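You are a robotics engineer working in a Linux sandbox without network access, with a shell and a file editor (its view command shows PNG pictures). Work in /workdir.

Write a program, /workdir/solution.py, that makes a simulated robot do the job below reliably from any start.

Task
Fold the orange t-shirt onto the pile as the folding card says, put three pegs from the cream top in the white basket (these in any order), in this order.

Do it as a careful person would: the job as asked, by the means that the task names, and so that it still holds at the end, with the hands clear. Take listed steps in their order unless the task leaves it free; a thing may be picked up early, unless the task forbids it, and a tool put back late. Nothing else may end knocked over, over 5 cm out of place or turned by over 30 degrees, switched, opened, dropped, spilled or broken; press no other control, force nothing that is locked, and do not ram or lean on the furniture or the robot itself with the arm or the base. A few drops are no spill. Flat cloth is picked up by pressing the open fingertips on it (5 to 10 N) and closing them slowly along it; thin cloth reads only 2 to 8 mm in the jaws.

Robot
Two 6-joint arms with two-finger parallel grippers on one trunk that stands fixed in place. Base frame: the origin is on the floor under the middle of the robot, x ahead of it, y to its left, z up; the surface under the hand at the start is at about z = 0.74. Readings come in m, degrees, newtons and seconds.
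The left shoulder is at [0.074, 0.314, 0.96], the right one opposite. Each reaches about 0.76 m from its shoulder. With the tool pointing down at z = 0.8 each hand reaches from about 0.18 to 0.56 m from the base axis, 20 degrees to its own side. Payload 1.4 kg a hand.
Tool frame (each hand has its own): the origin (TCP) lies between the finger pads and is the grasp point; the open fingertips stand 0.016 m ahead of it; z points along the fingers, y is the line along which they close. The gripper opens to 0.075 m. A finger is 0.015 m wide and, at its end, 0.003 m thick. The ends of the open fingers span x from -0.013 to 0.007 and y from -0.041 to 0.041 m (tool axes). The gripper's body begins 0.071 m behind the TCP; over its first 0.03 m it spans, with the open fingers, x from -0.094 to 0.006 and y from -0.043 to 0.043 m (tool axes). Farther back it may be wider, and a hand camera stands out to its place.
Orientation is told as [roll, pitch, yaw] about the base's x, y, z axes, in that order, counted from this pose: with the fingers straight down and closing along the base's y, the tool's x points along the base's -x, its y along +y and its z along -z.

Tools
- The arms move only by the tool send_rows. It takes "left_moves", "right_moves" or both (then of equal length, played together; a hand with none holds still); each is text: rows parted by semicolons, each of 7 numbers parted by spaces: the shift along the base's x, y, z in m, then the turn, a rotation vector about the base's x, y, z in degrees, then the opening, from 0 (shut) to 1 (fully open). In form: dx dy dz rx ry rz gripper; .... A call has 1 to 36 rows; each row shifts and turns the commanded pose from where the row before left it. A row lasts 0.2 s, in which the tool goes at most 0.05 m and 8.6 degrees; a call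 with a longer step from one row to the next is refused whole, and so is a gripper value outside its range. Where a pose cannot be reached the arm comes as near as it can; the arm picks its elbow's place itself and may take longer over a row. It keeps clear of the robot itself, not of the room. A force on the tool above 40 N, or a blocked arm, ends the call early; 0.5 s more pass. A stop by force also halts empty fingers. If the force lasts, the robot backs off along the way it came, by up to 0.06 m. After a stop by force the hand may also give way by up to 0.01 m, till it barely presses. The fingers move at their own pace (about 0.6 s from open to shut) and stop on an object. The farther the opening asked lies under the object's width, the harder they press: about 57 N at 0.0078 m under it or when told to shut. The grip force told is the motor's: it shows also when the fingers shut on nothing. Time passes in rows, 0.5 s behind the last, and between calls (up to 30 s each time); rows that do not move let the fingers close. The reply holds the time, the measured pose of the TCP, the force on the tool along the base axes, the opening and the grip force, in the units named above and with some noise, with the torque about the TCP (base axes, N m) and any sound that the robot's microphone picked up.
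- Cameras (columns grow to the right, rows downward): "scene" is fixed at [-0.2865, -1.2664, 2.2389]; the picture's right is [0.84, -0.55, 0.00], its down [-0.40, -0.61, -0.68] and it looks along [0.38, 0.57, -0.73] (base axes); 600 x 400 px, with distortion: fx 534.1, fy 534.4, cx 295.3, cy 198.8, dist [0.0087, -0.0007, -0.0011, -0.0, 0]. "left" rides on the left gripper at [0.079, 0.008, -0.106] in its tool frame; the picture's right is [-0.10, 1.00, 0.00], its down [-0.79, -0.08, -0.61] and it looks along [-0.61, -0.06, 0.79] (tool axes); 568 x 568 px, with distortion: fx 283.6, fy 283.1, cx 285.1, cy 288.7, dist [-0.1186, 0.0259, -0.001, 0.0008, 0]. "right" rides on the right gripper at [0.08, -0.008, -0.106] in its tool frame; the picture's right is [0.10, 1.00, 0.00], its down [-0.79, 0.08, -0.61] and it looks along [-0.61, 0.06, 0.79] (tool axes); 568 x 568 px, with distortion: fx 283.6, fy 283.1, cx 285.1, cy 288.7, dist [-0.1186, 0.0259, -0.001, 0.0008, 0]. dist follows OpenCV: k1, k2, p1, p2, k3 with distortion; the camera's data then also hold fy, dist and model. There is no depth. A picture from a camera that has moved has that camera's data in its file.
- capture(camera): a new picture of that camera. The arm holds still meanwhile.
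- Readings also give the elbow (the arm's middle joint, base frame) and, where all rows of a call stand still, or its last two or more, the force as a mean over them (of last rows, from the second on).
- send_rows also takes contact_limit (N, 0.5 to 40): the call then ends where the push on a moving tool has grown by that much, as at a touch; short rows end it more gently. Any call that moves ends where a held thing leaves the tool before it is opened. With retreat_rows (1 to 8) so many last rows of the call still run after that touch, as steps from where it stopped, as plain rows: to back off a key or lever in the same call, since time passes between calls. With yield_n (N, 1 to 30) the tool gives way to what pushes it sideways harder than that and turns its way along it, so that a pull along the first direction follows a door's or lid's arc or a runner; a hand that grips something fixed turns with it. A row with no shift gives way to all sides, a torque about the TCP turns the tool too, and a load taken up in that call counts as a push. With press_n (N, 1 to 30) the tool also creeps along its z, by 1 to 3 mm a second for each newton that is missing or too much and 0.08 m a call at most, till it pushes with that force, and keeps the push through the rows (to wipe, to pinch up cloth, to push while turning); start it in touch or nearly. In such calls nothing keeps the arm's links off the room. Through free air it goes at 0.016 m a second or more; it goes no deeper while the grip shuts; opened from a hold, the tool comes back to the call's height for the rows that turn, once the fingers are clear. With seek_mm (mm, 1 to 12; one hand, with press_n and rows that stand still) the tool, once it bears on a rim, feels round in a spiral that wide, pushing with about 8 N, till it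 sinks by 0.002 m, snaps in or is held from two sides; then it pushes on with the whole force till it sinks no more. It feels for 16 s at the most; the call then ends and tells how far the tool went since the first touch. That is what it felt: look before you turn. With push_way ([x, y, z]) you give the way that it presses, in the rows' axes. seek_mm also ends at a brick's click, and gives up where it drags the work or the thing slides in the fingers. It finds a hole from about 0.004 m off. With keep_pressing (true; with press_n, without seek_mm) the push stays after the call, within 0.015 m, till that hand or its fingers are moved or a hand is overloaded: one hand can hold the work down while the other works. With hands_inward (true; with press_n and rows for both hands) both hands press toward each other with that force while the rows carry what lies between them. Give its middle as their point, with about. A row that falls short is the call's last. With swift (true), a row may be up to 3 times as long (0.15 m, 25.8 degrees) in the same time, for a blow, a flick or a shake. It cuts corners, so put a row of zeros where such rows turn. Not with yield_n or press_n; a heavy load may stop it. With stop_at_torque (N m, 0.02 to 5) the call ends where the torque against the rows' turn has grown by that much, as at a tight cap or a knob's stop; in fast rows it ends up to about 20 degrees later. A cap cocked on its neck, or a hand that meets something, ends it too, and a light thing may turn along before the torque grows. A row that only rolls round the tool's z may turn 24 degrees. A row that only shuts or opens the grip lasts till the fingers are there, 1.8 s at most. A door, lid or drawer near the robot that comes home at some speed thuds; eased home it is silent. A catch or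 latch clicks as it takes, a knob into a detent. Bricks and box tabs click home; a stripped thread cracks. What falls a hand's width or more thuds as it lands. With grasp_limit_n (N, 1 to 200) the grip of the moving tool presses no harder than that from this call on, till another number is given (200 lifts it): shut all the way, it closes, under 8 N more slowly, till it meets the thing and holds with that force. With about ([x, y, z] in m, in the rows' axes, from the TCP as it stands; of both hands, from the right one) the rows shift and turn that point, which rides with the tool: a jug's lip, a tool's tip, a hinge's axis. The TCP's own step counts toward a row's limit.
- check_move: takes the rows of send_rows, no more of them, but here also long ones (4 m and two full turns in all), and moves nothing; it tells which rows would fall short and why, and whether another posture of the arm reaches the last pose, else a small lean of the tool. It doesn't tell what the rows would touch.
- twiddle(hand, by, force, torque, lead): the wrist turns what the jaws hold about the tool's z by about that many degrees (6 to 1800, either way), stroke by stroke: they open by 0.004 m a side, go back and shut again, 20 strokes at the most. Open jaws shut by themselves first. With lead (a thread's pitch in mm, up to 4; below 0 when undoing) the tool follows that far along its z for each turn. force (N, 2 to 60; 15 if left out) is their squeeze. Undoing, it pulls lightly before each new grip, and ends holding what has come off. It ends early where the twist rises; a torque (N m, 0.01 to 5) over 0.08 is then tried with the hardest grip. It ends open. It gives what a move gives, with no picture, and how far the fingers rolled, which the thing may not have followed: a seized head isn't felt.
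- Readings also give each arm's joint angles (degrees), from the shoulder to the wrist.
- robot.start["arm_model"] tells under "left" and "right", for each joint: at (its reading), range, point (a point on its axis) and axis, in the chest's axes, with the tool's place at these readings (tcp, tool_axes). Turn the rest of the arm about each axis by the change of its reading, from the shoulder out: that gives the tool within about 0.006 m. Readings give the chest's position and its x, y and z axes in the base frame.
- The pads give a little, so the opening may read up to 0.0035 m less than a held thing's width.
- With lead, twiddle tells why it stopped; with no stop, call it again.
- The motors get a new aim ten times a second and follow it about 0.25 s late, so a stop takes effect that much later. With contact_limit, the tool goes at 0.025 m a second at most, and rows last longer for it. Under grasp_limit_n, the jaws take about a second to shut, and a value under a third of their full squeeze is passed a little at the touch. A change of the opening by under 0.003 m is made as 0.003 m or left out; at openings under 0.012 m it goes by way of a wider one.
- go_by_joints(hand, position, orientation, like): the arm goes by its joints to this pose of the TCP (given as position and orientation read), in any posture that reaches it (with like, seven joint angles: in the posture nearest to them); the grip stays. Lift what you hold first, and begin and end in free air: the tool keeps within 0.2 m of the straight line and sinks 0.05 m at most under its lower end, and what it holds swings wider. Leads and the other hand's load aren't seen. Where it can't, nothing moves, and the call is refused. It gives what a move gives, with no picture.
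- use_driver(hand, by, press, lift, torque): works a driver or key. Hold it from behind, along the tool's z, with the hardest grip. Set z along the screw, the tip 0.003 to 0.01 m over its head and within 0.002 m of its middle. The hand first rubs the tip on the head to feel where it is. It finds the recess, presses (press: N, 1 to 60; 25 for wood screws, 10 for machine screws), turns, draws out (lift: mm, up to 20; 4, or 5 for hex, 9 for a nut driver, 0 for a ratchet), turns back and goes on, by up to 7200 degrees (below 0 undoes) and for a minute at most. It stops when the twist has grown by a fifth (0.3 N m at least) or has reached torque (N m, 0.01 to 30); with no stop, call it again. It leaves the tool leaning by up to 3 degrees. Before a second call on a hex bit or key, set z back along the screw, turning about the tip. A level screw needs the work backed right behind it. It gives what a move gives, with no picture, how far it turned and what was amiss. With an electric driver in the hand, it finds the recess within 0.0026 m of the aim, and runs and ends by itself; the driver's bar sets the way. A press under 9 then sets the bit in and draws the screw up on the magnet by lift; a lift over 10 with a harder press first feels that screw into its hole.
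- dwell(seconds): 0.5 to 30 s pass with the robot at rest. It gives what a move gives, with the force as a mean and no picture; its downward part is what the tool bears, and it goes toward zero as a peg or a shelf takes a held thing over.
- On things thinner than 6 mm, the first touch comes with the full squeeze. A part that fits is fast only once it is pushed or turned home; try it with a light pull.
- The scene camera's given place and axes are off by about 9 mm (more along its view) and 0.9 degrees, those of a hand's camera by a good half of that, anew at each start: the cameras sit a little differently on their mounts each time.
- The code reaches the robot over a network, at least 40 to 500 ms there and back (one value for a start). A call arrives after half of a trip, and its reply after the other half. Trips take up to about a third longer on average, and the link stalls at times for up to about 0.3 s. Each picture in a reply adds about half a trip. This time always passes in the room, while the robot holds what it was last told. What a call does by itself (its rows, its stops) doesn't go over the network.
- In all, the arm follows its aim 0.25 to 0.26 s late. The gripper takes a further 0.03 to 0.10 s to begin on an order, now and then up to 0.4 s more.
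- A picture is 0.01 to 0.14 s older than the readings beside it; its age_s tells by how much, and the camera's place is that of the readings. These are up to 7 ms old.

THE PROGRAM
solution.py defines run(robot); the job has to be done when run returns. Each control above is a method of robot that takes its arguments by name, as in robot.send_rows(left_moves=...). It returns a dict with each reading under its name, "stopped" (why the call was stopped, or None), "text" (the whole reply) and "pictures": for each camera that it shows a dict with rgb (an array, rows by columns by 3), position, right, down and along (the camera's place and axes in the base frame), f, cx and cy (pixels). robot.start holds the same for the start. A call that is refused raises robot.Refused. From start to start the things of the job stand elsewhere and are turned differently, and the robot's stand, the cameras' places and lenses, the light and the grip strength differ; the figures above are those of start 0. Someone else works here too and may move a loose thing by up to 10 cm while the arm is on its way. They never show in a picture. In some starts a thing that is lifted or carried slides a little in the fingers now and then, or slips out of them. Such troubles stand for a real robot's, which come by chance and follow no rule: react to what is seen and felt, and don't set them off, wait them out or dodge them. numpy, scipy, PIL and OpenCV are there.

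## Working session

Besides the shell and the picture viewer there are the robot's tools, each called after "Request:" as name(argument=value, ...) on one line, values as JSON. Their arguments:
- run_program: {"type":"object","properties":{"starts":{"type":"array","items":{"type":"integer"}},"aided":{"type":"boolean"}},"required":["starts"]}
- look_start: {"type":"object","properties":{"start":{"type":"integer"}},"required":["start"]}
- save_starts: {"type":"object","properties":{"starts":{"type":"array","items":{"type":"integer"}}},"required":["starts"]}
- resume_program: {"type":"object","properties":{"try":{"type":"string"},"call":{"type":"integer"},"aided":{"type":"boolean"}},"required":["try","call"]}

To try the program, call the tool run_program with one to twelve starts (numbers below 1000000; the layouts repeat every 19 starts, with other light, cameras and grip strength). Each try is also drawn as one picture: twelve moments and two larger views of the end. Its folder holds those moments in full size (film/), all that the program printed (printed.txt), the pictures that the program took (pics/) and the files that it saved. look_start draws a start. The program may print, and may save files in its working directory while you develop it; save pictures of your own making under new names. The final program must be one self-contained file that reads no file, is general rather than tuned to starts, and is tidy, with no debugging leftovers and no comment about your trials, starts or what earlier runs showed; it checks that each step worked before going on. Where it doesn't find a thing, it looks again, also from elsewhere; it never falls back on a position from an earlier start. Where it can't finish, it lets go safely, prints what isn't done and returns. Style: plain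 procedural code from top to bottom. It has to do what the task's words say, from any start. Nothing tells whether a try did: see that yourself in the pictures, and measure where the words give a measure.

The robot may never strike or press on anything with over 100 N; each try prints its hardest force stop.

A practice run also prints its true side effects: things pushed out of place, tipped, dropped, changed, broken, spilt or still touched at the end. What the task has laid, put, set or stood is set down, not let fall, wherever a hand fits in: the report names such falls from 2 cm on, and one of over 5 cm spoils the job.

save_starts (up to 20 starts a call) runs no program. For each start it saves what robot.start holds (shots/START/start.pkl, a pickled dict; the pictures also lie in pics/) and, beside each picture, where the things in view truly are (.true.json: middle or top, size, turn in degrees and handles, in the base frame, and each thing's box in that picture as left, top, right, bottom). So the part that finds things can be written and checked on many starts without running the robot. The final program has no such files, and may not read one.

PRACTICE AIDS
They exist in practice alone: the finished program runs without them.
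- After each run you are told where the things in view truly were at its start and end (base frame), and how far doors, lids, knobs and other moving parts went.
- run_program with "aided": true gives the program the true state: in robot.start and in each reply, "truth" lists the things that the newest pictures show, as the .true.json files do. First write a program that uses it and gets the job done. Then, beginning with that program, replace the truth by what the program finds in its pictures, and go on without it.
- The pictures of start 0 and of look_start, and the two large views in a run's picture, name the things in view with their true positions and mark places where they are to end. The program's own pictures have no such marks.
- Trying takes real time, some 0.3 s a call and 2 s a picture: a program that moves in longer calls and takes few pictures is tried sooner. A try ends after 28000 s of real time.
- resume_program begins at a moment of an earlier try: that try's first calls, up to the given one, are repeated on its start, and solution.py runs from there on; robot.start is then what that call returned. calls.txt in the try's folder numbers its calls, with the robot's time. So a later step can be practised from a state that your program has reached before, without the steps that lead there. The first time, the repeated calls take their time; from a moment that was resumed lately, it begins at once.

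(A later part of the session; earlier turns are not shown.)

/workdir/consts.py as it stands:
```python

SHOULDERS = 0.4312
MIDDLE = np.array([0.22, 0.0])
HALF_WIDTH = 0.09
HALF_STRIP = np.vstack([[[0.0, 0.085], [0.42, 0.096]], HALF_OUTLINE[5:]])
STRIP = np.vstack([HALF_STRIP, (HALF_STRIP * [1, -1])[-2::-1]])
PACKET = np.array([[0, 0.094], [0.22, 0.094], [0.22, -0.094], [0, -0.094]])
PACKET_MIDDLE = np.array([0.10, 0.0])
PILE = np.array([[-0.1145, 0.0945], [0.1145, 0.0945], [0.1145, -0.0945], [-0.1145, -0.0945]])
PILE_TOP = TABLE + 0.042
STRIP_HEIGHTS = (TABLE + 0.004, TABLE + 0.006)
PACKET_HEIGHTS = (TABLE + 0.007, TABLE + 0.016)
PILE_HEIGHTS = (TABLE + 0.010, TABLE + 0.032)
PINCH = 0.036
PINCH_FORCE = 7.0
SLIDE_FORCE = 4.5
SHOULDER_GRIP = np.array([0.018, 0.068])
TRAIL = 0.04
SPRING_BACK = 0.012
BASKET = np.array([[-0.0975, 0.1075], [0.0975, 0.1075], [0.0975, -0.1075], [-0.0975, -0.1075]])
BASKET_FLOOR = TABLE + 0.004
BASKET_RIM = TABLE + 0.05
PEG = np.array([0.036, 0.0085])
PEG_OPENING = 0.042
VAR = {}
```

```bash
cd /workdir && python3 - <<'E'
import pickle,glob,collections,re
for run in sorted(glob.glob('runs/0[12][01789]_*')):
    try: L=pickle.load(open(run+'/log.pkl','rb'))
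    except Exception: continue
    C=collections.Counter()
    for i,(a,b,c) in enumerate(L[1:],1):
        for l in c.get('text','').split('\n'):
            if re.match(r'(t|left_|right_|chest|stops so far|left joints|right joints|picture|age|the picture)[^ ]*[: ]',l) and 'leant' not in l: continue
            C[re.sub(r'[-0-9.]+','#',l)[:110]]+=1
    if run[5:8]>='019': print(run,dict(C))
E
```

```text
runs/019_start27 {'taken': 67, 'right hand out of reach, approached as far as the arm can: row # (row #: the arm would meet the other arm; sho': 2, 'stopped in row # (left hand): the force on the tool passed its limit at # N (the readings are from after the s': 1}
runs/019_start33 {'taken': 61, 'right hand out of reach, approached as far as the arm can: row # (row #: the arm would meet the other arm; sho': 1}
runs/019_start36 {'taken': 72}
runs/019_start38 {'taken': 77, 'stopped in row # (left hand): the force on the tool passed its limit at # N (the readings are from after the s': 2}
runs/019_start40 {'taken': 66}
runs/019_start60 {'taken': 61}
runs/020_start20 {'taken': 60, "left hand out of reach, approached as far as the arm can: row # (row #: the arm would meet the robot's body; s": 1, 'stopped in row # (left hand): the force on the tool passed its limit at # N (the readings are from after the s': 1, 'stopped in row # (left hand): the force on the tool changed by as much as was asked; the commanded pose now li': 7, 'stopped in row # (right hand): the force on the tool changed by as much as was asked; the commanded pose now l': 2}
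runs/020_start24 {'taken': 29}
runs/020_start26 {'taken': 54, 'right hand out of reach, approached as far as the arm can: row # (row #: joint # at its end (# is at the shoul': 3, 'stopped in row # (left hand): the force on the tool changed by as much as was asked; the commanded pose now li': 3, 'stopped in row # (right hand): the force on the tool changed by as much as was asked; the commanded pose now l': 2}
runs/020_start29 {'taken': 54, 'stopped in row # (left hand): the force on the tool changed by as much as was asked; the commanded pose now li': 3, 'stopped in row # (right hand): the force on the tool changed by as much as was asked; the commanded pose now l': 2}
runs/020_start31 {'taken': 60, 'stopped in row # (left hand): the force on the tool changed by as much as was asked; the commanded pose now li': 4, 'stopped in row # (right hand): the force on the tool changed by as much as was asked; the commanded pose now l': 2}
runs/020_start42 {'taken': 71, 'stopped in row # (left hand): the force on the tool changed by as much as was asked; the commanded pose now li': 5, 'stopped in row # (right hand): the force on the tool changed by as much as was asked; the commanded pose now l': 10, 'stopped in row # (right hand): the held thing left the tool; the commanded pose is now the measured one': 1}
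runs/021_start43 {'taken': 91, 'the left forearm leant on something, up to # N': 91, 'stopped in row # (left hand): the arm was blocked (forearm on something outside); the commanded pose is now th': 10, 'stopped in row # (left hand): the arm was blocked; the commanded pose is now the measured one': 24, 'stopped in row # (left hand): the force on the tool changed by as much as was asked; the commanded pose now li': 21, 'hardest press of base, trunk or arm so far: # N': 122, 'stopped in row # (left hand): the arm was blocked (hand on something outside); the commanded pose is now the m': 1}
runs/021_start45 {'taken': 59, 'stopped in row # (left hand): the force on the tool changed by as much as was asked; the commanded pose now li': 4, 'stopped in row # (right hand): the force on the tool changed by as much as was asked; the commanded pose now l': 2}
runs/021_start47 {'taken': 59, 'stopped in row # (left hand): the force on the tool changed by as much as was asked; the commanded pose now li': 5, "left hand out of reach, approached as far as the arm can: row # (row #: the arm would meet the robot's body; s": 1, 'stopped in row # (right hand): the force on the tool changed by as much as was asked; the commanded pose now l': 1}
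runs/021_start48 {'taken': 57, 'stopped in row # (left hand): the force on the tool changed by as much as was asked; the commanded pose now li': 3, 'stopped in row # (right hand): the force on the tool changed by as much as was asked; the commanded pose now l': 2}
runs/021_start51 {'taken': 57, 'right hand out of reach, approached as far as the arm can: row # (row #: the arm would meet the other arm; sho': 1, 'left hand out of reach, approached as far as the arm can: row # (row #: the arm would meet the other arm; shor': 1, 'stopped in row # (left hand): the force on the tool changed by as much as was asked; the commanded pose now li': 4, 'stopped in row # (right hand): the force on the tool changed by as much as was asked; the commanded pose now l': 2}
runs/021_start54 {'taken': 57, 'stopped in row # (left hand): the force on the tool changed by as much as was asked; the commanded pose now li': 5, 'stopped in row # (right hand): the force on the tool changed by as much as was asked; the commanded pose now l': 2}
```

```bash
cd /workdir && wc -l core.py consts.py cloth.py see.py fold.py half.py xfer.py pegs.py exp.py dev.py && cat core.py
```

```text
  535 core.py
   25 consts.py
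  279 cloth.py
   85 see.py
  177 fold.py
  107 half.py
  220 xfer.py
  233 pegs.py
   22 exp.py
   98 dev.py
 1781 total
import cv2
import numpy as np
from scipy.spatial.transform import Rotation

HANDS = ("left", "right")
SIDE = {"left": 1.0, "right": -1.0}
TABLE = 0.74
CLOTH = TABLE + 0.002
TIP = 0.016
FULL_OPEN = 0.075
FAST = 0.04
DOWN = np.diag([-1.0, 1.0, -1.0])
UP = np.array([0.0, 0.0, 1.0])
JOINTS = [0, 1, 3, 4, 5, 6]
WRIST_SAG = 0.021
SQUARE_ARM = np.radians([0, 0, 90, 90, 90, 0])
STIFFNESS = np.array([80.0, 80.0, 80.0, 10.0, 10.0, 10.0])
FRICTION = np.radians([0.2, 0.85, 0.6, 0.7, 0.4, 0.8])

# Four corners of the gripper's body and its camera, in the tool's axes, and where each meets the robot's platform.
HAND_CORNERS = np.array([[0, 0.055, -0.071], [0, -0.055, -0.071], [-0.094, 0.055, -0.071], [-0.094, -0.055, -0.071],
                         [0.079, 0, -0.106]])
PLATFORM_FRONT = np.array([0.172, 0.172, 0.172, 0.172, 0.192])
PLATFORM_TOP = np.array([0.93, 0.93, 0.93, 0.93, 0.885])

# Half the outline of the flat t-shirt: u from the hem to the collar, v from its middle line.
HALF_OUTLINE = np.array([[0.0, 0.1665], [0.261, 0.1651], [0.2446, 0.2013], [0.3407, 0.2561], [0.3974, 0.1521],
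                         [0.4312, 0.066], [0.4423, 0.0527], [0.4308, 0.032], [0.4266, 0.0]])
OUTLINE = np.vstack([HALF_OUTLINE, (HALF_OUTLINE * [1, -1])[-2::-1]])


class Trouble(Exception):
    """A step could not be done."""


# ---------------------------------------------------------------- geometry

def turn(vector):
    return cv2.Rodrigues(np.asarray(vector, float))[0]


def turn_vector(matrix):
    return Rotation.from_matrix(matrix).as_rotvec()


def unit(vector):
    return np.asarray(vector, float) / max(np.linalg.norm(vector), 1e-9)


def heading(angle):
    return np.array([np.cos(angle), np.sin(angle)])


def bearing(vector):
    return np.arctan2(vector[1], vector[0])


def wrap(angle, period=2 * np.pi):
    return (angle + period / 2) % period - period / 2


def at(xy, z):
    return np.array([xy[0], xy[1], z])


def to_world(frame, points):
    """frame is (x, y, angle) on the table."""
    c, s = heading(frame[2])
    return np.asarray(points, float) @ np.array([[c, s], [-s, c]]) + frame[:2]


def to_frame(frame, points):
    c, s = heading(frame[2])
    return (np.asarray(points, float)[..., :2] - frame[:2]) @ np.array([[c, -s], [s, c]])


def tool_axes(yaw, lean=0.0, roll=0.0):
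    """Fingers down, turned by yaw, their tips swung ahead by lean and to the left by roll."""
    return turn([0, 0, yaw]) @ turn([roll, 0, 0]) @ turn([0, -lean, 0]) @ DOWN


# ---------------------------------------------------------------- the arms

def forward(arm, q):
    """TCP, tool axes, and the joints' points and axes at the joint angles q."""
    axes, shift, points, directions = np.eye(3), np.zeros(3), [], []
    for point, axis, angle in zip(arm["points"], arm["axes"], q - arm["at"]):
        points.append(axes @ point + shift)
        directions.append(axes @ axis)
        axes = axes @ turn(axis * angle)
        shift = points[-1] - axes @ point
    return axes @ arm["tcp"] + shift, axes @ arm["tool"], np.array(points), np.array(directions)


def true_forward(arm, q):
    """As forward, from the joints' readings, with the calibrated offsets, the wrist's sag and the arm's true stand."""
    q = q + arm["offsets"]
    q[3] -= WRIST_SAG * np.sin(np.sum((q - SQUARE_ARM)[1:4]))
    tcp, tool, points, directions = forward(arm, q)
    tilt, foot = turn(arm["stand"][:3]), arm["points"][0]
    shift = foot - tilt @ foot + arm["stand"][3:]
    return tilt @ tcp + shift, tilt @ tool, points @ tilt.T + shift, directions @ tilt.T


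def inverse(arm, tip, axes):
    """Joint readings that truly put the fingertips there, and how much room they leave (below 0: out of reach)."""
    tcp, tool, points, directions = arm["square"]
    untilt = turn(-arm["stand"][:3])
    tip, axes = points[0] + untilt @ (tip - arm["stand"][3:] - points[0]), untilt @ axes
    wrist0 = at(points[5], points[4][2])
    wrist = tip - TIP * axes[:, 2] - axes @ tool.T @ (tcp - wrist0)
    swing = bearing(wrist - points[0])
    m = turn([0, 0, -swing]) @ axes @ tool.T
    pitch, side, roll = np.arctan2(m[0, 2], m[2, 2]), -np.arcsin(np.clip(m[1, 2], -1, 1)), np.arctan2(m[1, 0], m[1, 1])
    link = points[3][2] - wrist0[2]
    out = np.linalg.norm((wrist - points[0])[:2]) + link * np.sin(pitch) - (points[1][0] - points[0][0])
    rise = wrist[2] + link * np.cos(pitch) - points[1][2]
    upper, fore = points[2] - points[1], points[3] - points[2]
    a, b, span = np.linalg.norm(upper), np.linalg.norm(fore), np.hypot(out, rise)
    bend = np.arccos(np.clip((span ** 2 - a * a - b * b) / (2 * a * b), -1, 1))
    shoulder = np.arctan2(out, rise) - np.arctan2(b * np.sin(bend), a + b * np.cos(bend))
    elbow = bend - np.arctan2(fore[0], fore[2])
    change = np.array([swing * directions[0][2], shoulder, elbow, pitch + WRIST_SAG * np.sin(pitch) - shoulder - elbow,
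                       side * directions[4][0], roll * directions[5][2]])
    q = SQUARE_ARM + change - arm["offsets"]
    room = min(np.min(q - arm["range"][:, 0]), np.min(arm["range"][:, 1] - q), 2.8 * (a + b - span))
    return q, room


def make_arm(start, hand):
    model, chest = start["arm_model"][hand], np.array(start["chest position"])
    arm = {"at": np.radians(model["at"])[JOINTS], "range": np.radians(model["range"])[JOINTS],
           "points": np.array(model["point"])[JOINTS] + chest,
           "axes": np.array([unit(model["axis"][j]) for j in JOINTS]), "tcp": np.array(model["tcp"]) + chest,
           "tool": Rotation.from_matrix(np.array(model["tool_axes"]).T).as_matrix(),
           "offsets": np.zeros(6), "mount": np.zeros(6), "stand": np.zeros(6),
           "grip": min(1.0, start[hand + "_width"] / FULL_OPEN)}
    arm["square"] = forward(arm, SQUARE_ARM)
    arm["base"] = arm["points"][0][:2]
    take_reading(arm, start, hand)
    return arm


def take_reading(arm, reply, hand):
    """Makes the measured pose the commanded one."""
    arm.update(command=read_pose(reply, hand), aim=read_joints(reply, hand), drag=np.zeros(6), trim=np.zeros(3))


def read_pose(reply, hand):
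    axes = Rotation.from_euler("xyz", reply[hand + "_orientation"], degrees=True).as_matrix() @ DOWN
    return np.array(reply[hand + "_position"]), axes


def read_joints(reply, hand):
    return np.radians(reply[hand + "_joint angles"])[JOINTS]


def true_pose(job, hand):
    """Where the fingertips and the tool's axes truly are."""
    tcp, axes = true_forward(job[hand], read_joints(job["reply"], hand))[:2]
    return tcp + TIP * axes[:, 2], axes


def body_gap(job, hand, tip, axes):
    """How far the gripper and its camera stay in front of the robot's own platform."""
    tcp, tool = forward(job[hand], inverse(job[hand], tip, axes)[0])[:2]
    points = tcp + HAND_CORNERS @ tool.T
    return np.min(np.maximum(points[:, 0] - PLATFORM_FRONT, points[:, 2] - PLATFORM_TOP))


def reaches(job, hand, tip, axes, margin=0.04):
    return inverse(job[hand], tip, axes)[1] > margin and body_gap(job, hand, tip, axes) > 0


def command_for(arm, tip, axes, push=0.0):
    """The next pose to command so that the fingertips get there and press down with this force.

    It allows for the joints' springiness and for the friction that holds each joint back.
    """
    q = inverse(arm, tip + arm["trim"], axes)[0]
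    tcp, tool, pivots, directions = forward(arm, q)
    q = q - push * np.cross(directions, tcp + TIP * tool[:, 2] - pivots)[:, 2] / STIFFNESS
    arm["drag"], arm["aim"] = np.clip(arm["drag"] + 4 * (q - arm["aim"]), -FRICTION, FRICTION), q
    return forward(arm, q + arm["drag"])[:2]


def row_text(rows):
    return "; ".join(" ".join(f"{value:.5f}" for value in row) for row in rows)


def play(job, paths, **options):
    """Sends a row for each (fingertips, axes, opening[, push]) of each hand's path; tells whether all were run."""
    commands = {hand: [job[hand]["command"] + (job[hand]["grip"],)]
                + [command_for(job[hand], tip, axes, *push) + (grip,) for tip, axes, grip, *push in path]
                for hand, path in paths.items()}
    rows = {hand: [] for hand in paths}
    for i in range(len(next(iter(paths.values())))):
        steps = {hand: np.r_[c[i + 1][0] - c[i][0], np.degrees(turn_vector(c[i + 1][1] @ c[i][1].T))]
                 for hand, c in commands.items()}
        parts = int(max(max(np.linalg.norm(s[:3]) / 0.049, np.linalg.norm(s[3:]) / 8.5) for s in steps.values())) + 1
        for hand, step in steps.items():
            grips = np.linspace(commands[hand][i][2], commands[hand][i + 1][2], parts + 1)[1:]
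            rows[hand] += [np.r_[step / parts, np.clip(grip, 0, 1)] for grip in grips]
    whole = True
    for first in range(0, len(next(iter(rows.values()))), 36):
        reply = job["robot"].send_rows(**{hand + "_moves": row_text(rows[hand][first:first + 36]) for hand in rows},
                                       **options)
        job["reply"] = reply
        whole = not reply["stopped"] and "approached as far" not in reply["text"]
        if not whole:
            break
    for hand, path in paths.items():
        arm = job[hand]
        arm["command"], arm["grip"], arm["goal"] = commands[hand][-1][:2], path[-1][2], path[-1][:2]
        if not whole:
            take_reading(arm, reply, hand)
            arm["goal"] = true_pose(job, hand)
    return whole


def carry(job, paths):
    """As play, but goes on from where a passing stop has left the hands."""
    for _ in range(3):
        if play(job, paths):
            return True
        gaps = sum(np.linalg.norm([pose[0] - job[hand]["goal"][0] for pose in path], axis=1) for hand, path in paths.items())
        paths = {hand: path[int(gaps.argmin()):] for hand, path in paths.items()}
    return False


def shortfall(job, hand):
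    return job[hand]["goal"][0] - true_pose(job, hand)[0]


def trim(job, hands, weights=1.0):
    """Adds to the coming commands what the soft joints have fallen short of the goal."""
    for hand in hands:
        job[hand]["trim"] = job[hand]["trim"] + np.clip(shortfall(job, hand) * weights, -0.015, 0.015)


def between(first, second, share):
    return (first[0] + share * (second[0] - first[0]),
            turn(share * turn_vector(second[1] @ first[1].T)) @ first[1], first[2] + share * (second[2] - first[2]))


def lay_out(job, legs):
    """legs is a list of (speed in m a row, {hand: (fingertips, axes, opening)}); None keeps what was before."""
    hands = [hand for hand in HANDS if any(hand in goals for _, goals in legs)]
    now = {hand: job[hand]["goal"] + (job[hand]["grip"],) for hand in hands}
    paths = {hand: [] for hand in hands}
    for speed, goals in legs:
        then = {hand: tuple(old if new is None else new for old, new in zip(now[hand], goals.get(hand, now[hand])))
                for hand in hands}
        count = 1 + int(max(max(np.linalg.norm(then[hand][0] - now[hand][0]) / speed,
                                np.linalg.norm(turn_vector(then[hand][1] @ now[hand][1].T)) / 0.125) for hand in hands))
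        for hand in hands:
            paths[hand] += [between(now[hand], then[hand], (i + 1) / count) for i in range(count)]
        now = then
    return paths


def move(job, *legs):
    paths = lay_out(job, legs)
    for hand in paths:
        job[hand]["trim"] = np.zeros(3)
    return carry(job, paths)


# ---------------------------------------------------------------- the cameras

def as_view(job, name, picture):
    view = dict(picture, name=name)
    view["given"] = (np.array(picture["position"], float),
                     Rotation.from_matrix(np.array([picture["right"], picture["down"], picture["along"]]).T).as_matrix())
    if name in HANDS:
        tcp, axes = read_pose(job["reply"], name)
        view["q"] = read_joints(job["reply"], name)
        view["on_tool"] = (axes.T @ (view["given"][0] - tcp), axes.T @ view["given"][1])
    view["wobble"] = np.zeros(3)
    place_camera(job, view)
    return view


def place_camera(job, view):
    """Sets the view's true place and axes from the calibration."""
    if view["name"] in HANDS:
        arm = job[view["name"]]
        tcp, tool, points, directions = true_forward(arm, view["q"])
        view["place"] = tcp + tool @ (view["on_tool"][0] + arm["mount"][3:])
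        view["axes"] = turn(view["wobble"]) @ tool @ turn(arm["mount"][:3]) @ view["on_tool"][1]
        view["chain"] = (tool, points, directions)
    else:
        view["place"] = view["given"][0] + job["scene_mount"][3:]
        view["axes"] = turn(job["scene_mount"][:3]) @ view["given"][1]


def look(job, name):
    return as_view(job, name, job["robot"].capture(camera=name)["pictures"][name])


def project(view, points):
    local = (np.asarray(points, float) - view["place"]) @ view["axes"]
    depth = np.maximum(local[..., 2], 1e-3)
    x, y = local[..., 0] / depth, local[..., 1] / depth
    k1, k2, p1, p2, k3 = view.get("dist", np.zeros(5))
    r2 = np.minimum(x * x + y * y, 4.0)
    radial = 1 + r2 * (k1 + r2 * (k2 + r2 * k3))
    pixels = np.stack([view["f"] * (x * radial + 2 * p1 * x * y + p2 * (r2 + 2 * x * x)) + view["cx"],
                       view.get("fy", view["f"]) * (y * radial + p1 * (r2 + 2 * y * y) + 2 * p2 * x * y) + view["cy"]], -1)
    pixels[(local[..., 2] < 0.01) | (r2 >= 4.0)] = -1000
    return pixels


def sight_lines(view, pixels):
    """Directions of these pixels in the camera's own axes."""
    matrix = np.array([[view["f"], 0, view["cx"]], [0, view.get("fy", view["f"]), view["cy"]], [0, 0, 1]])
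    flat = cv2.undistortPointsIter(np.asarray(pixels, float).reshape(-1, 1, 2), matrix,
                                   np.array(view.get("dist", np.zeros(5)), float), None, None, (3, 20, 1e-6))[:, 0]
    return np.c_[flat, np.ones(len(flat))]


def on_level(view, lines, z):
    rays = lines @ view["axes"].T
    return view["place"] + rays * ((z - view["place"][2]) / np.minimum(rays[:, 2], -0.02))[:, None]


def grid(frame, u_range, v_range, cell):
    u, v = np.meshgrid(np.arange(*u_range, cell), np.arange(*v_range, cell), indexing="ij")
    return to_world(frame, np.stack([u, v], -1))


def sample(view, image, points, z):
    """What the image shows at these table points, taken to lie at the height z; 0 outside the picture."""
    pixels = project(view, np.dstack([points, np.full(points.shape[:2], z)])).astype(np.float32)
    return cv2.remap(image, pixels[..., 0], pixels[..., 1], cv2.INTER_LINEAR)


def smooth(view):
    if "smooth" not in view:
        view["smooth"] = cv2.GaussianBlur(view["rgb"].astype(np.float32), (0, 0), 0.7)
    return view["smooth"]


def orange_mask(view):
    r, g, b = np.moveaxis(smooth(view), -1, 0)
    mask = (r - b > 0.40 * (r + b + 12)) & (g > 0.45 * r) & (g < 0.95 * r) & (r > 45)
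    return cv2.morphologyEx(mask.astype(np.uint8), cv2.MORPH_OPEN, np.ones((3, 3), np.uint8))


def bare_mask(view):
    """Light, nearly grey pixels: the table top and the like, but not the robot's dark parts."""
    r, g, b = np.moveaxis(smooth(view), -1, 0)
    return ((np.abs(r - b) < 0.3 * (r + b)) & (g > 0.55 * np.percentile(g[::4, ::4], 85))).astype(np.uint8)


def orange_edges(view, step=3):
    """Sight lines to the places where orange cloth borders on the light table, and to points just outside them."""
    mask, image = orange_mask(view), smooth(view)
    contours = [c[::step, 0] for c in cv2.findContours(mask, cv2.RETR_LIST, cv2.CHAIN_APPROX_NONE)[0] if len(c) > 40]
    pixels = np.vstack(contours + [np.zeros((0, 2), int)])
    pixels = pixels[np.all((pixels > 6) & (pixels < np.array(mask.shape[::-1]) - 7), axis=1)]
    if len(pixels) == 0:
        return np.zeros((0, 3)), np.zeros((0, 3))
    soft = cv2.GaussianBlur(mask.astype(np.float32), (0, 0), 1.5)
    outward = -np.stack([cv2.Sobel(soft, cv2.CV_32F, *d)[pixels[:, 1], pixels[:, 0]] for d in ((1, 0), (0, 1))], 1)
    outward /= np.linalg.norm(outward, axis=1)[:, None] + 1e-9
    across = (pixels[:, None] + outward[:, None] * np.arange(-4, 5.1, 0.5)[None, :, None]).astype(np.float32)
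    profile = cv2.remap(image, across[..., 0], across[..., 1], cv2.INTER_LINEAR)
    inside, outside = profile[:, :2].mean(1), profile[:, -2:].mean(1)
    clear = (outside[:, 1] > 0.75 * inside[:, 1]) & (outside[:, 2] > inside[:, 2] + 25)
    blue = (profile[..., 2] - inside[:, 2:]) / np.maximum(outside[:, 2:] - inside[:, 2:], 1)
    edge = pixels + outward * (0.5 * np.clip(1 - blue, 0, 1).sum(1) - 4.25)[:, None]
    along = outward[:, ::-1] * [1, -1]
    return sight_lines(view, edge)[clear], sight_lines(view, edge + along)[clear]


def edges_on_table(view, low=CLOTH, high=CLOTH):
    """The cloth's edge as points with their outward normals: low where it faces the camera, else high."""
    if "edges" not in view:
        view["edges"] = orange_edges(view)
    points, beside = (on_level(view, lines, low) for lines in view["edges"])
    along = (beside - points)[:, :2]
    normals = along[:, ::-1] * [1, -1] / (np.linalg.norm(along, axis=1)[:, None] + 1e-9)
    facing = (normals * (view["place"] - points)[:, :2]).sum(1) > 0
    return on_level(view, view["edges"][0], np.where(facing, low, high)), normals


def match_outline(frame, outline, points, normals, used=None):
    """For each edge point: its distance outside the nearest side that faces its way, that side's normal, and the gap."""
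    corners = to_world(frame, outline)
    sides = np.roll(corners, -1, 0) - corners
    lengths = np.linalg.norm(sides, axis=1)
    facing = sides[:, ::-1] * [-1, 1] / lengths[:, None]
    offset = points[:, None, :2] - corners
    share = np.clip((offset * sides).sum(-1) / lengths ** 2, 0, 1)
    gap = np.linalg.norm(offset - share[..., None] * sides, axis=-1) + (normals @ facing.T < 0.75)
    if used is not None:
        gap[:, ~used] += 1
    side, each = gap.argmin(1), np.arange(len(points))
    return (offset[each, side] * facing[side]).sum(1), facing[side], gap[each, side]


def rectangle(length, width):
    return np.array([[-1, 1], [1, 1], [1, -1], [-1, -1]]) * [length / 2, width / 2]


def orange_votes(view):
    return orange_mask(view).astype(np.float32) - bare_mask(view)


def find_shape(views, votes_in, outline, angles, z, apart_from=None):
    """The frame in which this outline has most votes for it inside and most against it around, and its score up to 1."""
    cell, origin = 0.008, np.array([-0.2, -1.3, 0.0])
    points = grid(origin, (0, 1.5), (0, 2.4), cell)
    votes = np.clip(sum(sample(view, votes_in(view), points, z) for view in views), -1, 1)
    if apart_from is not None:
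        cv2.fillPoly(votes, [np.round((apart_from - origin[:2])[:, ::-1] / cell).astype(np.int32)], -1.0)
    middle, best = (outline.min(0) + outline.max(0)) / 2, (-np.inf, None)
    for angle in np.radians(angles):
        shape = np.zeros((85, 85), np.float32)
        corners = to_world(np.array([0, 0, angle]), outline - middle) / cell + 42
        cv2.fillPoly(shape, [np.round(corners[:, ::-1]).astype(np.int32)], 1.0)
        rim = cv2.dilate(shape, np.ones((7, 7), np.uint8)) - shape
        score = cv2.matchTemplate(votes, shape - rim, cv2.TM_CCORR) / (shape.sum() + rim.sum())
        i, j = np.unravel_index(score.argmax(), score.shape)
        if score[i, j] > best[0]:
            centre = origin[:2] + (np.array([i, j]) + 42) * cell
            best = (score[i, j], np.r_[centre - middle[0] * heading(angle), angle])
    return best[1], best[0]


def calibrate(job, views, shirt, touches=()):
    """Fits the shirt's frame, the joints' offsets and the cameras' mounts so that all views show the shirt's outline,
    and so that the fingertips lie on it at the touches (hand, joint readings).

    Returns the frame and, for each view, how many edge points agree with it.
    """
    arm_spread = np.r_[np.radians([0.8, 1.2, 1.6, 2.8, 2.3, 1.8]), [0.006] * 3, [0.003] * 3,
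                       0.009, 0.007, 0.0001, 0.006, 0.005, 0.004]
    spread = np.r_[0.05, 0.05, 0.1, [0.016] * 3, [0.012] * 3, arm_spread, arm_spread, [0.003] * 3 * len(views)]
    first = {"left": 9, "right": 27}
    x = np.concatenate([np.zeros(3), job["scene_mount"]] + [job[hand][key] for hand in HANDS for key in ("offsets", "mount", "stand")]
                       + [view["wobble"] for view in views])
    for scale in (40, 40, 30, 30, 20, 20, 14, 10, 7, 5, 3.5, 2.5, 2, 1.5, 1.5):
        normal, pull, agreeing = np.diag(spread ** -2.0), -x / spread ** 2, []
        frame = shirt + x[:3]
        for k, view in enumerate(views):
            place_camera(job, view)
            points, normals = edges_on_table(view)
            error, facing, gap = match_outline(frame, OUTLINE, points, normals)
            rays = points - view["place"]
            distance = np.linalg.norm(rays, axis=1)
            pixel = distance ** 2 / -rays[:, 2] / view["f"]
            push = np.c_[facing, -(facing * rays[:, :2]).sum(1) / rays[:, 2]]
            slope = np.zeros((len(points), len(x)))
            lever = points[:, :2] - frame[:2]
            slope[:, :3] = -np.c_[facing, lever[:, 0] * facing[:, 1] - lever[:, 1] * facing[:, 0]]
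            swing = np.cross(rays, push)
            if view["name"] in HANDS:
                tool, pivots, directions = view["chain"]
                by_joint = (np.cross(points[:, None] - pivots, push[:, None]) * directions).sum(-1)
                i = first[view["name"]]
                slope[:, i:i + 18] = np.c_[by_joint, swing @ tool, push @ tool, np.cross(points - pivots[0], push), push]
                slope[:, 45 + 3 * k:48 + 3 * k] = swing
            else:
                slope[:, 3:9] = np.c_[swing, push]
            near = pixel * (scale if view["name"] in HANDS else max(0.3 * scale, 1.0))
            weight = (distance < 2.5) / (1 + (gap / near) ** 2) ** 2 / (2 * pixel + 1.5 * near) ** 2
            normal += slope.T @ (slope * weight[:, None])
            pull -= slope.T @ (error * weight)
            agreeing.append(int((gap < near).sum()))
        for hand, q in touches:
            tcp, tool, pivots, directions = true_forward(job[hand], q)
            tip, slope = tcp + TIP * tool[:, 2], np.zeros(len(x))
            slope[first[hand]:first[hand] + 18] = np.r_[np.cross(directions, tip - pivots)[:, 2], np.zeros(6),
                                                        np.cross(tip - pivots[0], UP), UP]
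            normal += np.outer(slope, slope) / 0.0005 ** 2
            pull -= slope * (tip[2] - CLOTH) / 0.0005 ** 2
        x += np.linalg.solve(normal, pull)
        job["scene_mount"] = x[3:9].copy()
        for hand, i in first.items():
            job[hand]["offsets"], job[hand]["mount"], job[hand]["stand"] = x[i:i + 18].reshape(3, 6).copy()
        for k, view in enumerate(views):
            view["wobble"] = x[45 + 3 * k:48 + 3 * k].copy()
    for view in views:
        place_camera(job, view)
    for hand in HANDS:
        job[hand]["goal"] = true_pose(job, hand)
    return shirt + x[:3], agreeing


def within_reach(job, hand, tip, axes, most_lean=0.6):
    """The pose leaned away from the arm's base as far as needed, and shifted or turned if that is not enough."""
    outward = at(unit(tip[:2] - job[hand]["base"]), 0)
    for back in (0, 0.01, 0.02, 0.03, 0.045, 0.06, 0.08, 0.11, 0.15, 0.2, 0.3):
        for lean in np.arange(0, most_lean + 1e-6, 0.02):
            place, leaned = tip - back * outward, turn(lean * np.cross(outward, UP)) @ axes
            if inverse(job[hand], place, leaned)[1] > 0.07:
                while body_gap(job, hand, place, leaned) < 0:
                    place = place + [0.002, 0, 0]
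                return place, leaned
    q = np.clip(inverse(job[hand], tip, axes)[0], *(job[hand]["range"] + [0.06, -0.06]).T)
    tcp, axes = true_forward(job[hand], q)[:2]
    return tcp + TIP * axes[:, 2], axes


def travel(job, goals):
    """Swings the hands through free air to (fingertips, axes, opening), each joint turning evenly."""
    ends = {hand: np.array([inverse(job[hand], *pose[:2])[0] for pose in (job[hand]["goal"], goal)])
            for hand, goal in goals.items()}
    count = 2 + int(max(np.max(np.abs(last - first) * [12, 10, 10, 8, 8, 7]) for first, last in ends.values()))
    paths = {}
    for hand, (first, last) in ends.items():
        poses = [true_forward(job[hand], q)[:2] for q in np.linspace(first, last, count)[1:]]
        lowest = min(job[hand]["goal"][0][2], goals[hand][0][2])
        tips = [tcp + TIP * axes[:, 2] for tcp, axes in poses]
        paths[hand] = [within_reach(job, hand, at(tip, max(tip[2], lowest)), axes) + (goals[hand][2],)
                       for tip, (_, axes) in zip(tips, poses)] + [goals[hand]]
        job[hand]["trim"] = np.zeros(3)
    return carry(job, paths)


def visit(job, poses, grip=1.0):
    """Takes the hands to (fingertips, yaw, lean) and returns their pictures."""
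    move(job, (FAST, {hand: within_reach(job, hand, np.array(tip), tool_axes(yaw, lean)) + (grip,)
                      for hand, (tip, yaw, lean) in poses.items()}), (FAST, {}))
    return [look(job, hand) for hand in poses]


def begin(robot):
    job = {"robot": robot, "reply": robot.start, "scene_mount": np.zeros(6)}
    for hand in HANDS:
        job[hand] = make_arm(robot.start, hand)
        job[hand]["goal"] = true_pose(job, hand)
    return job
```

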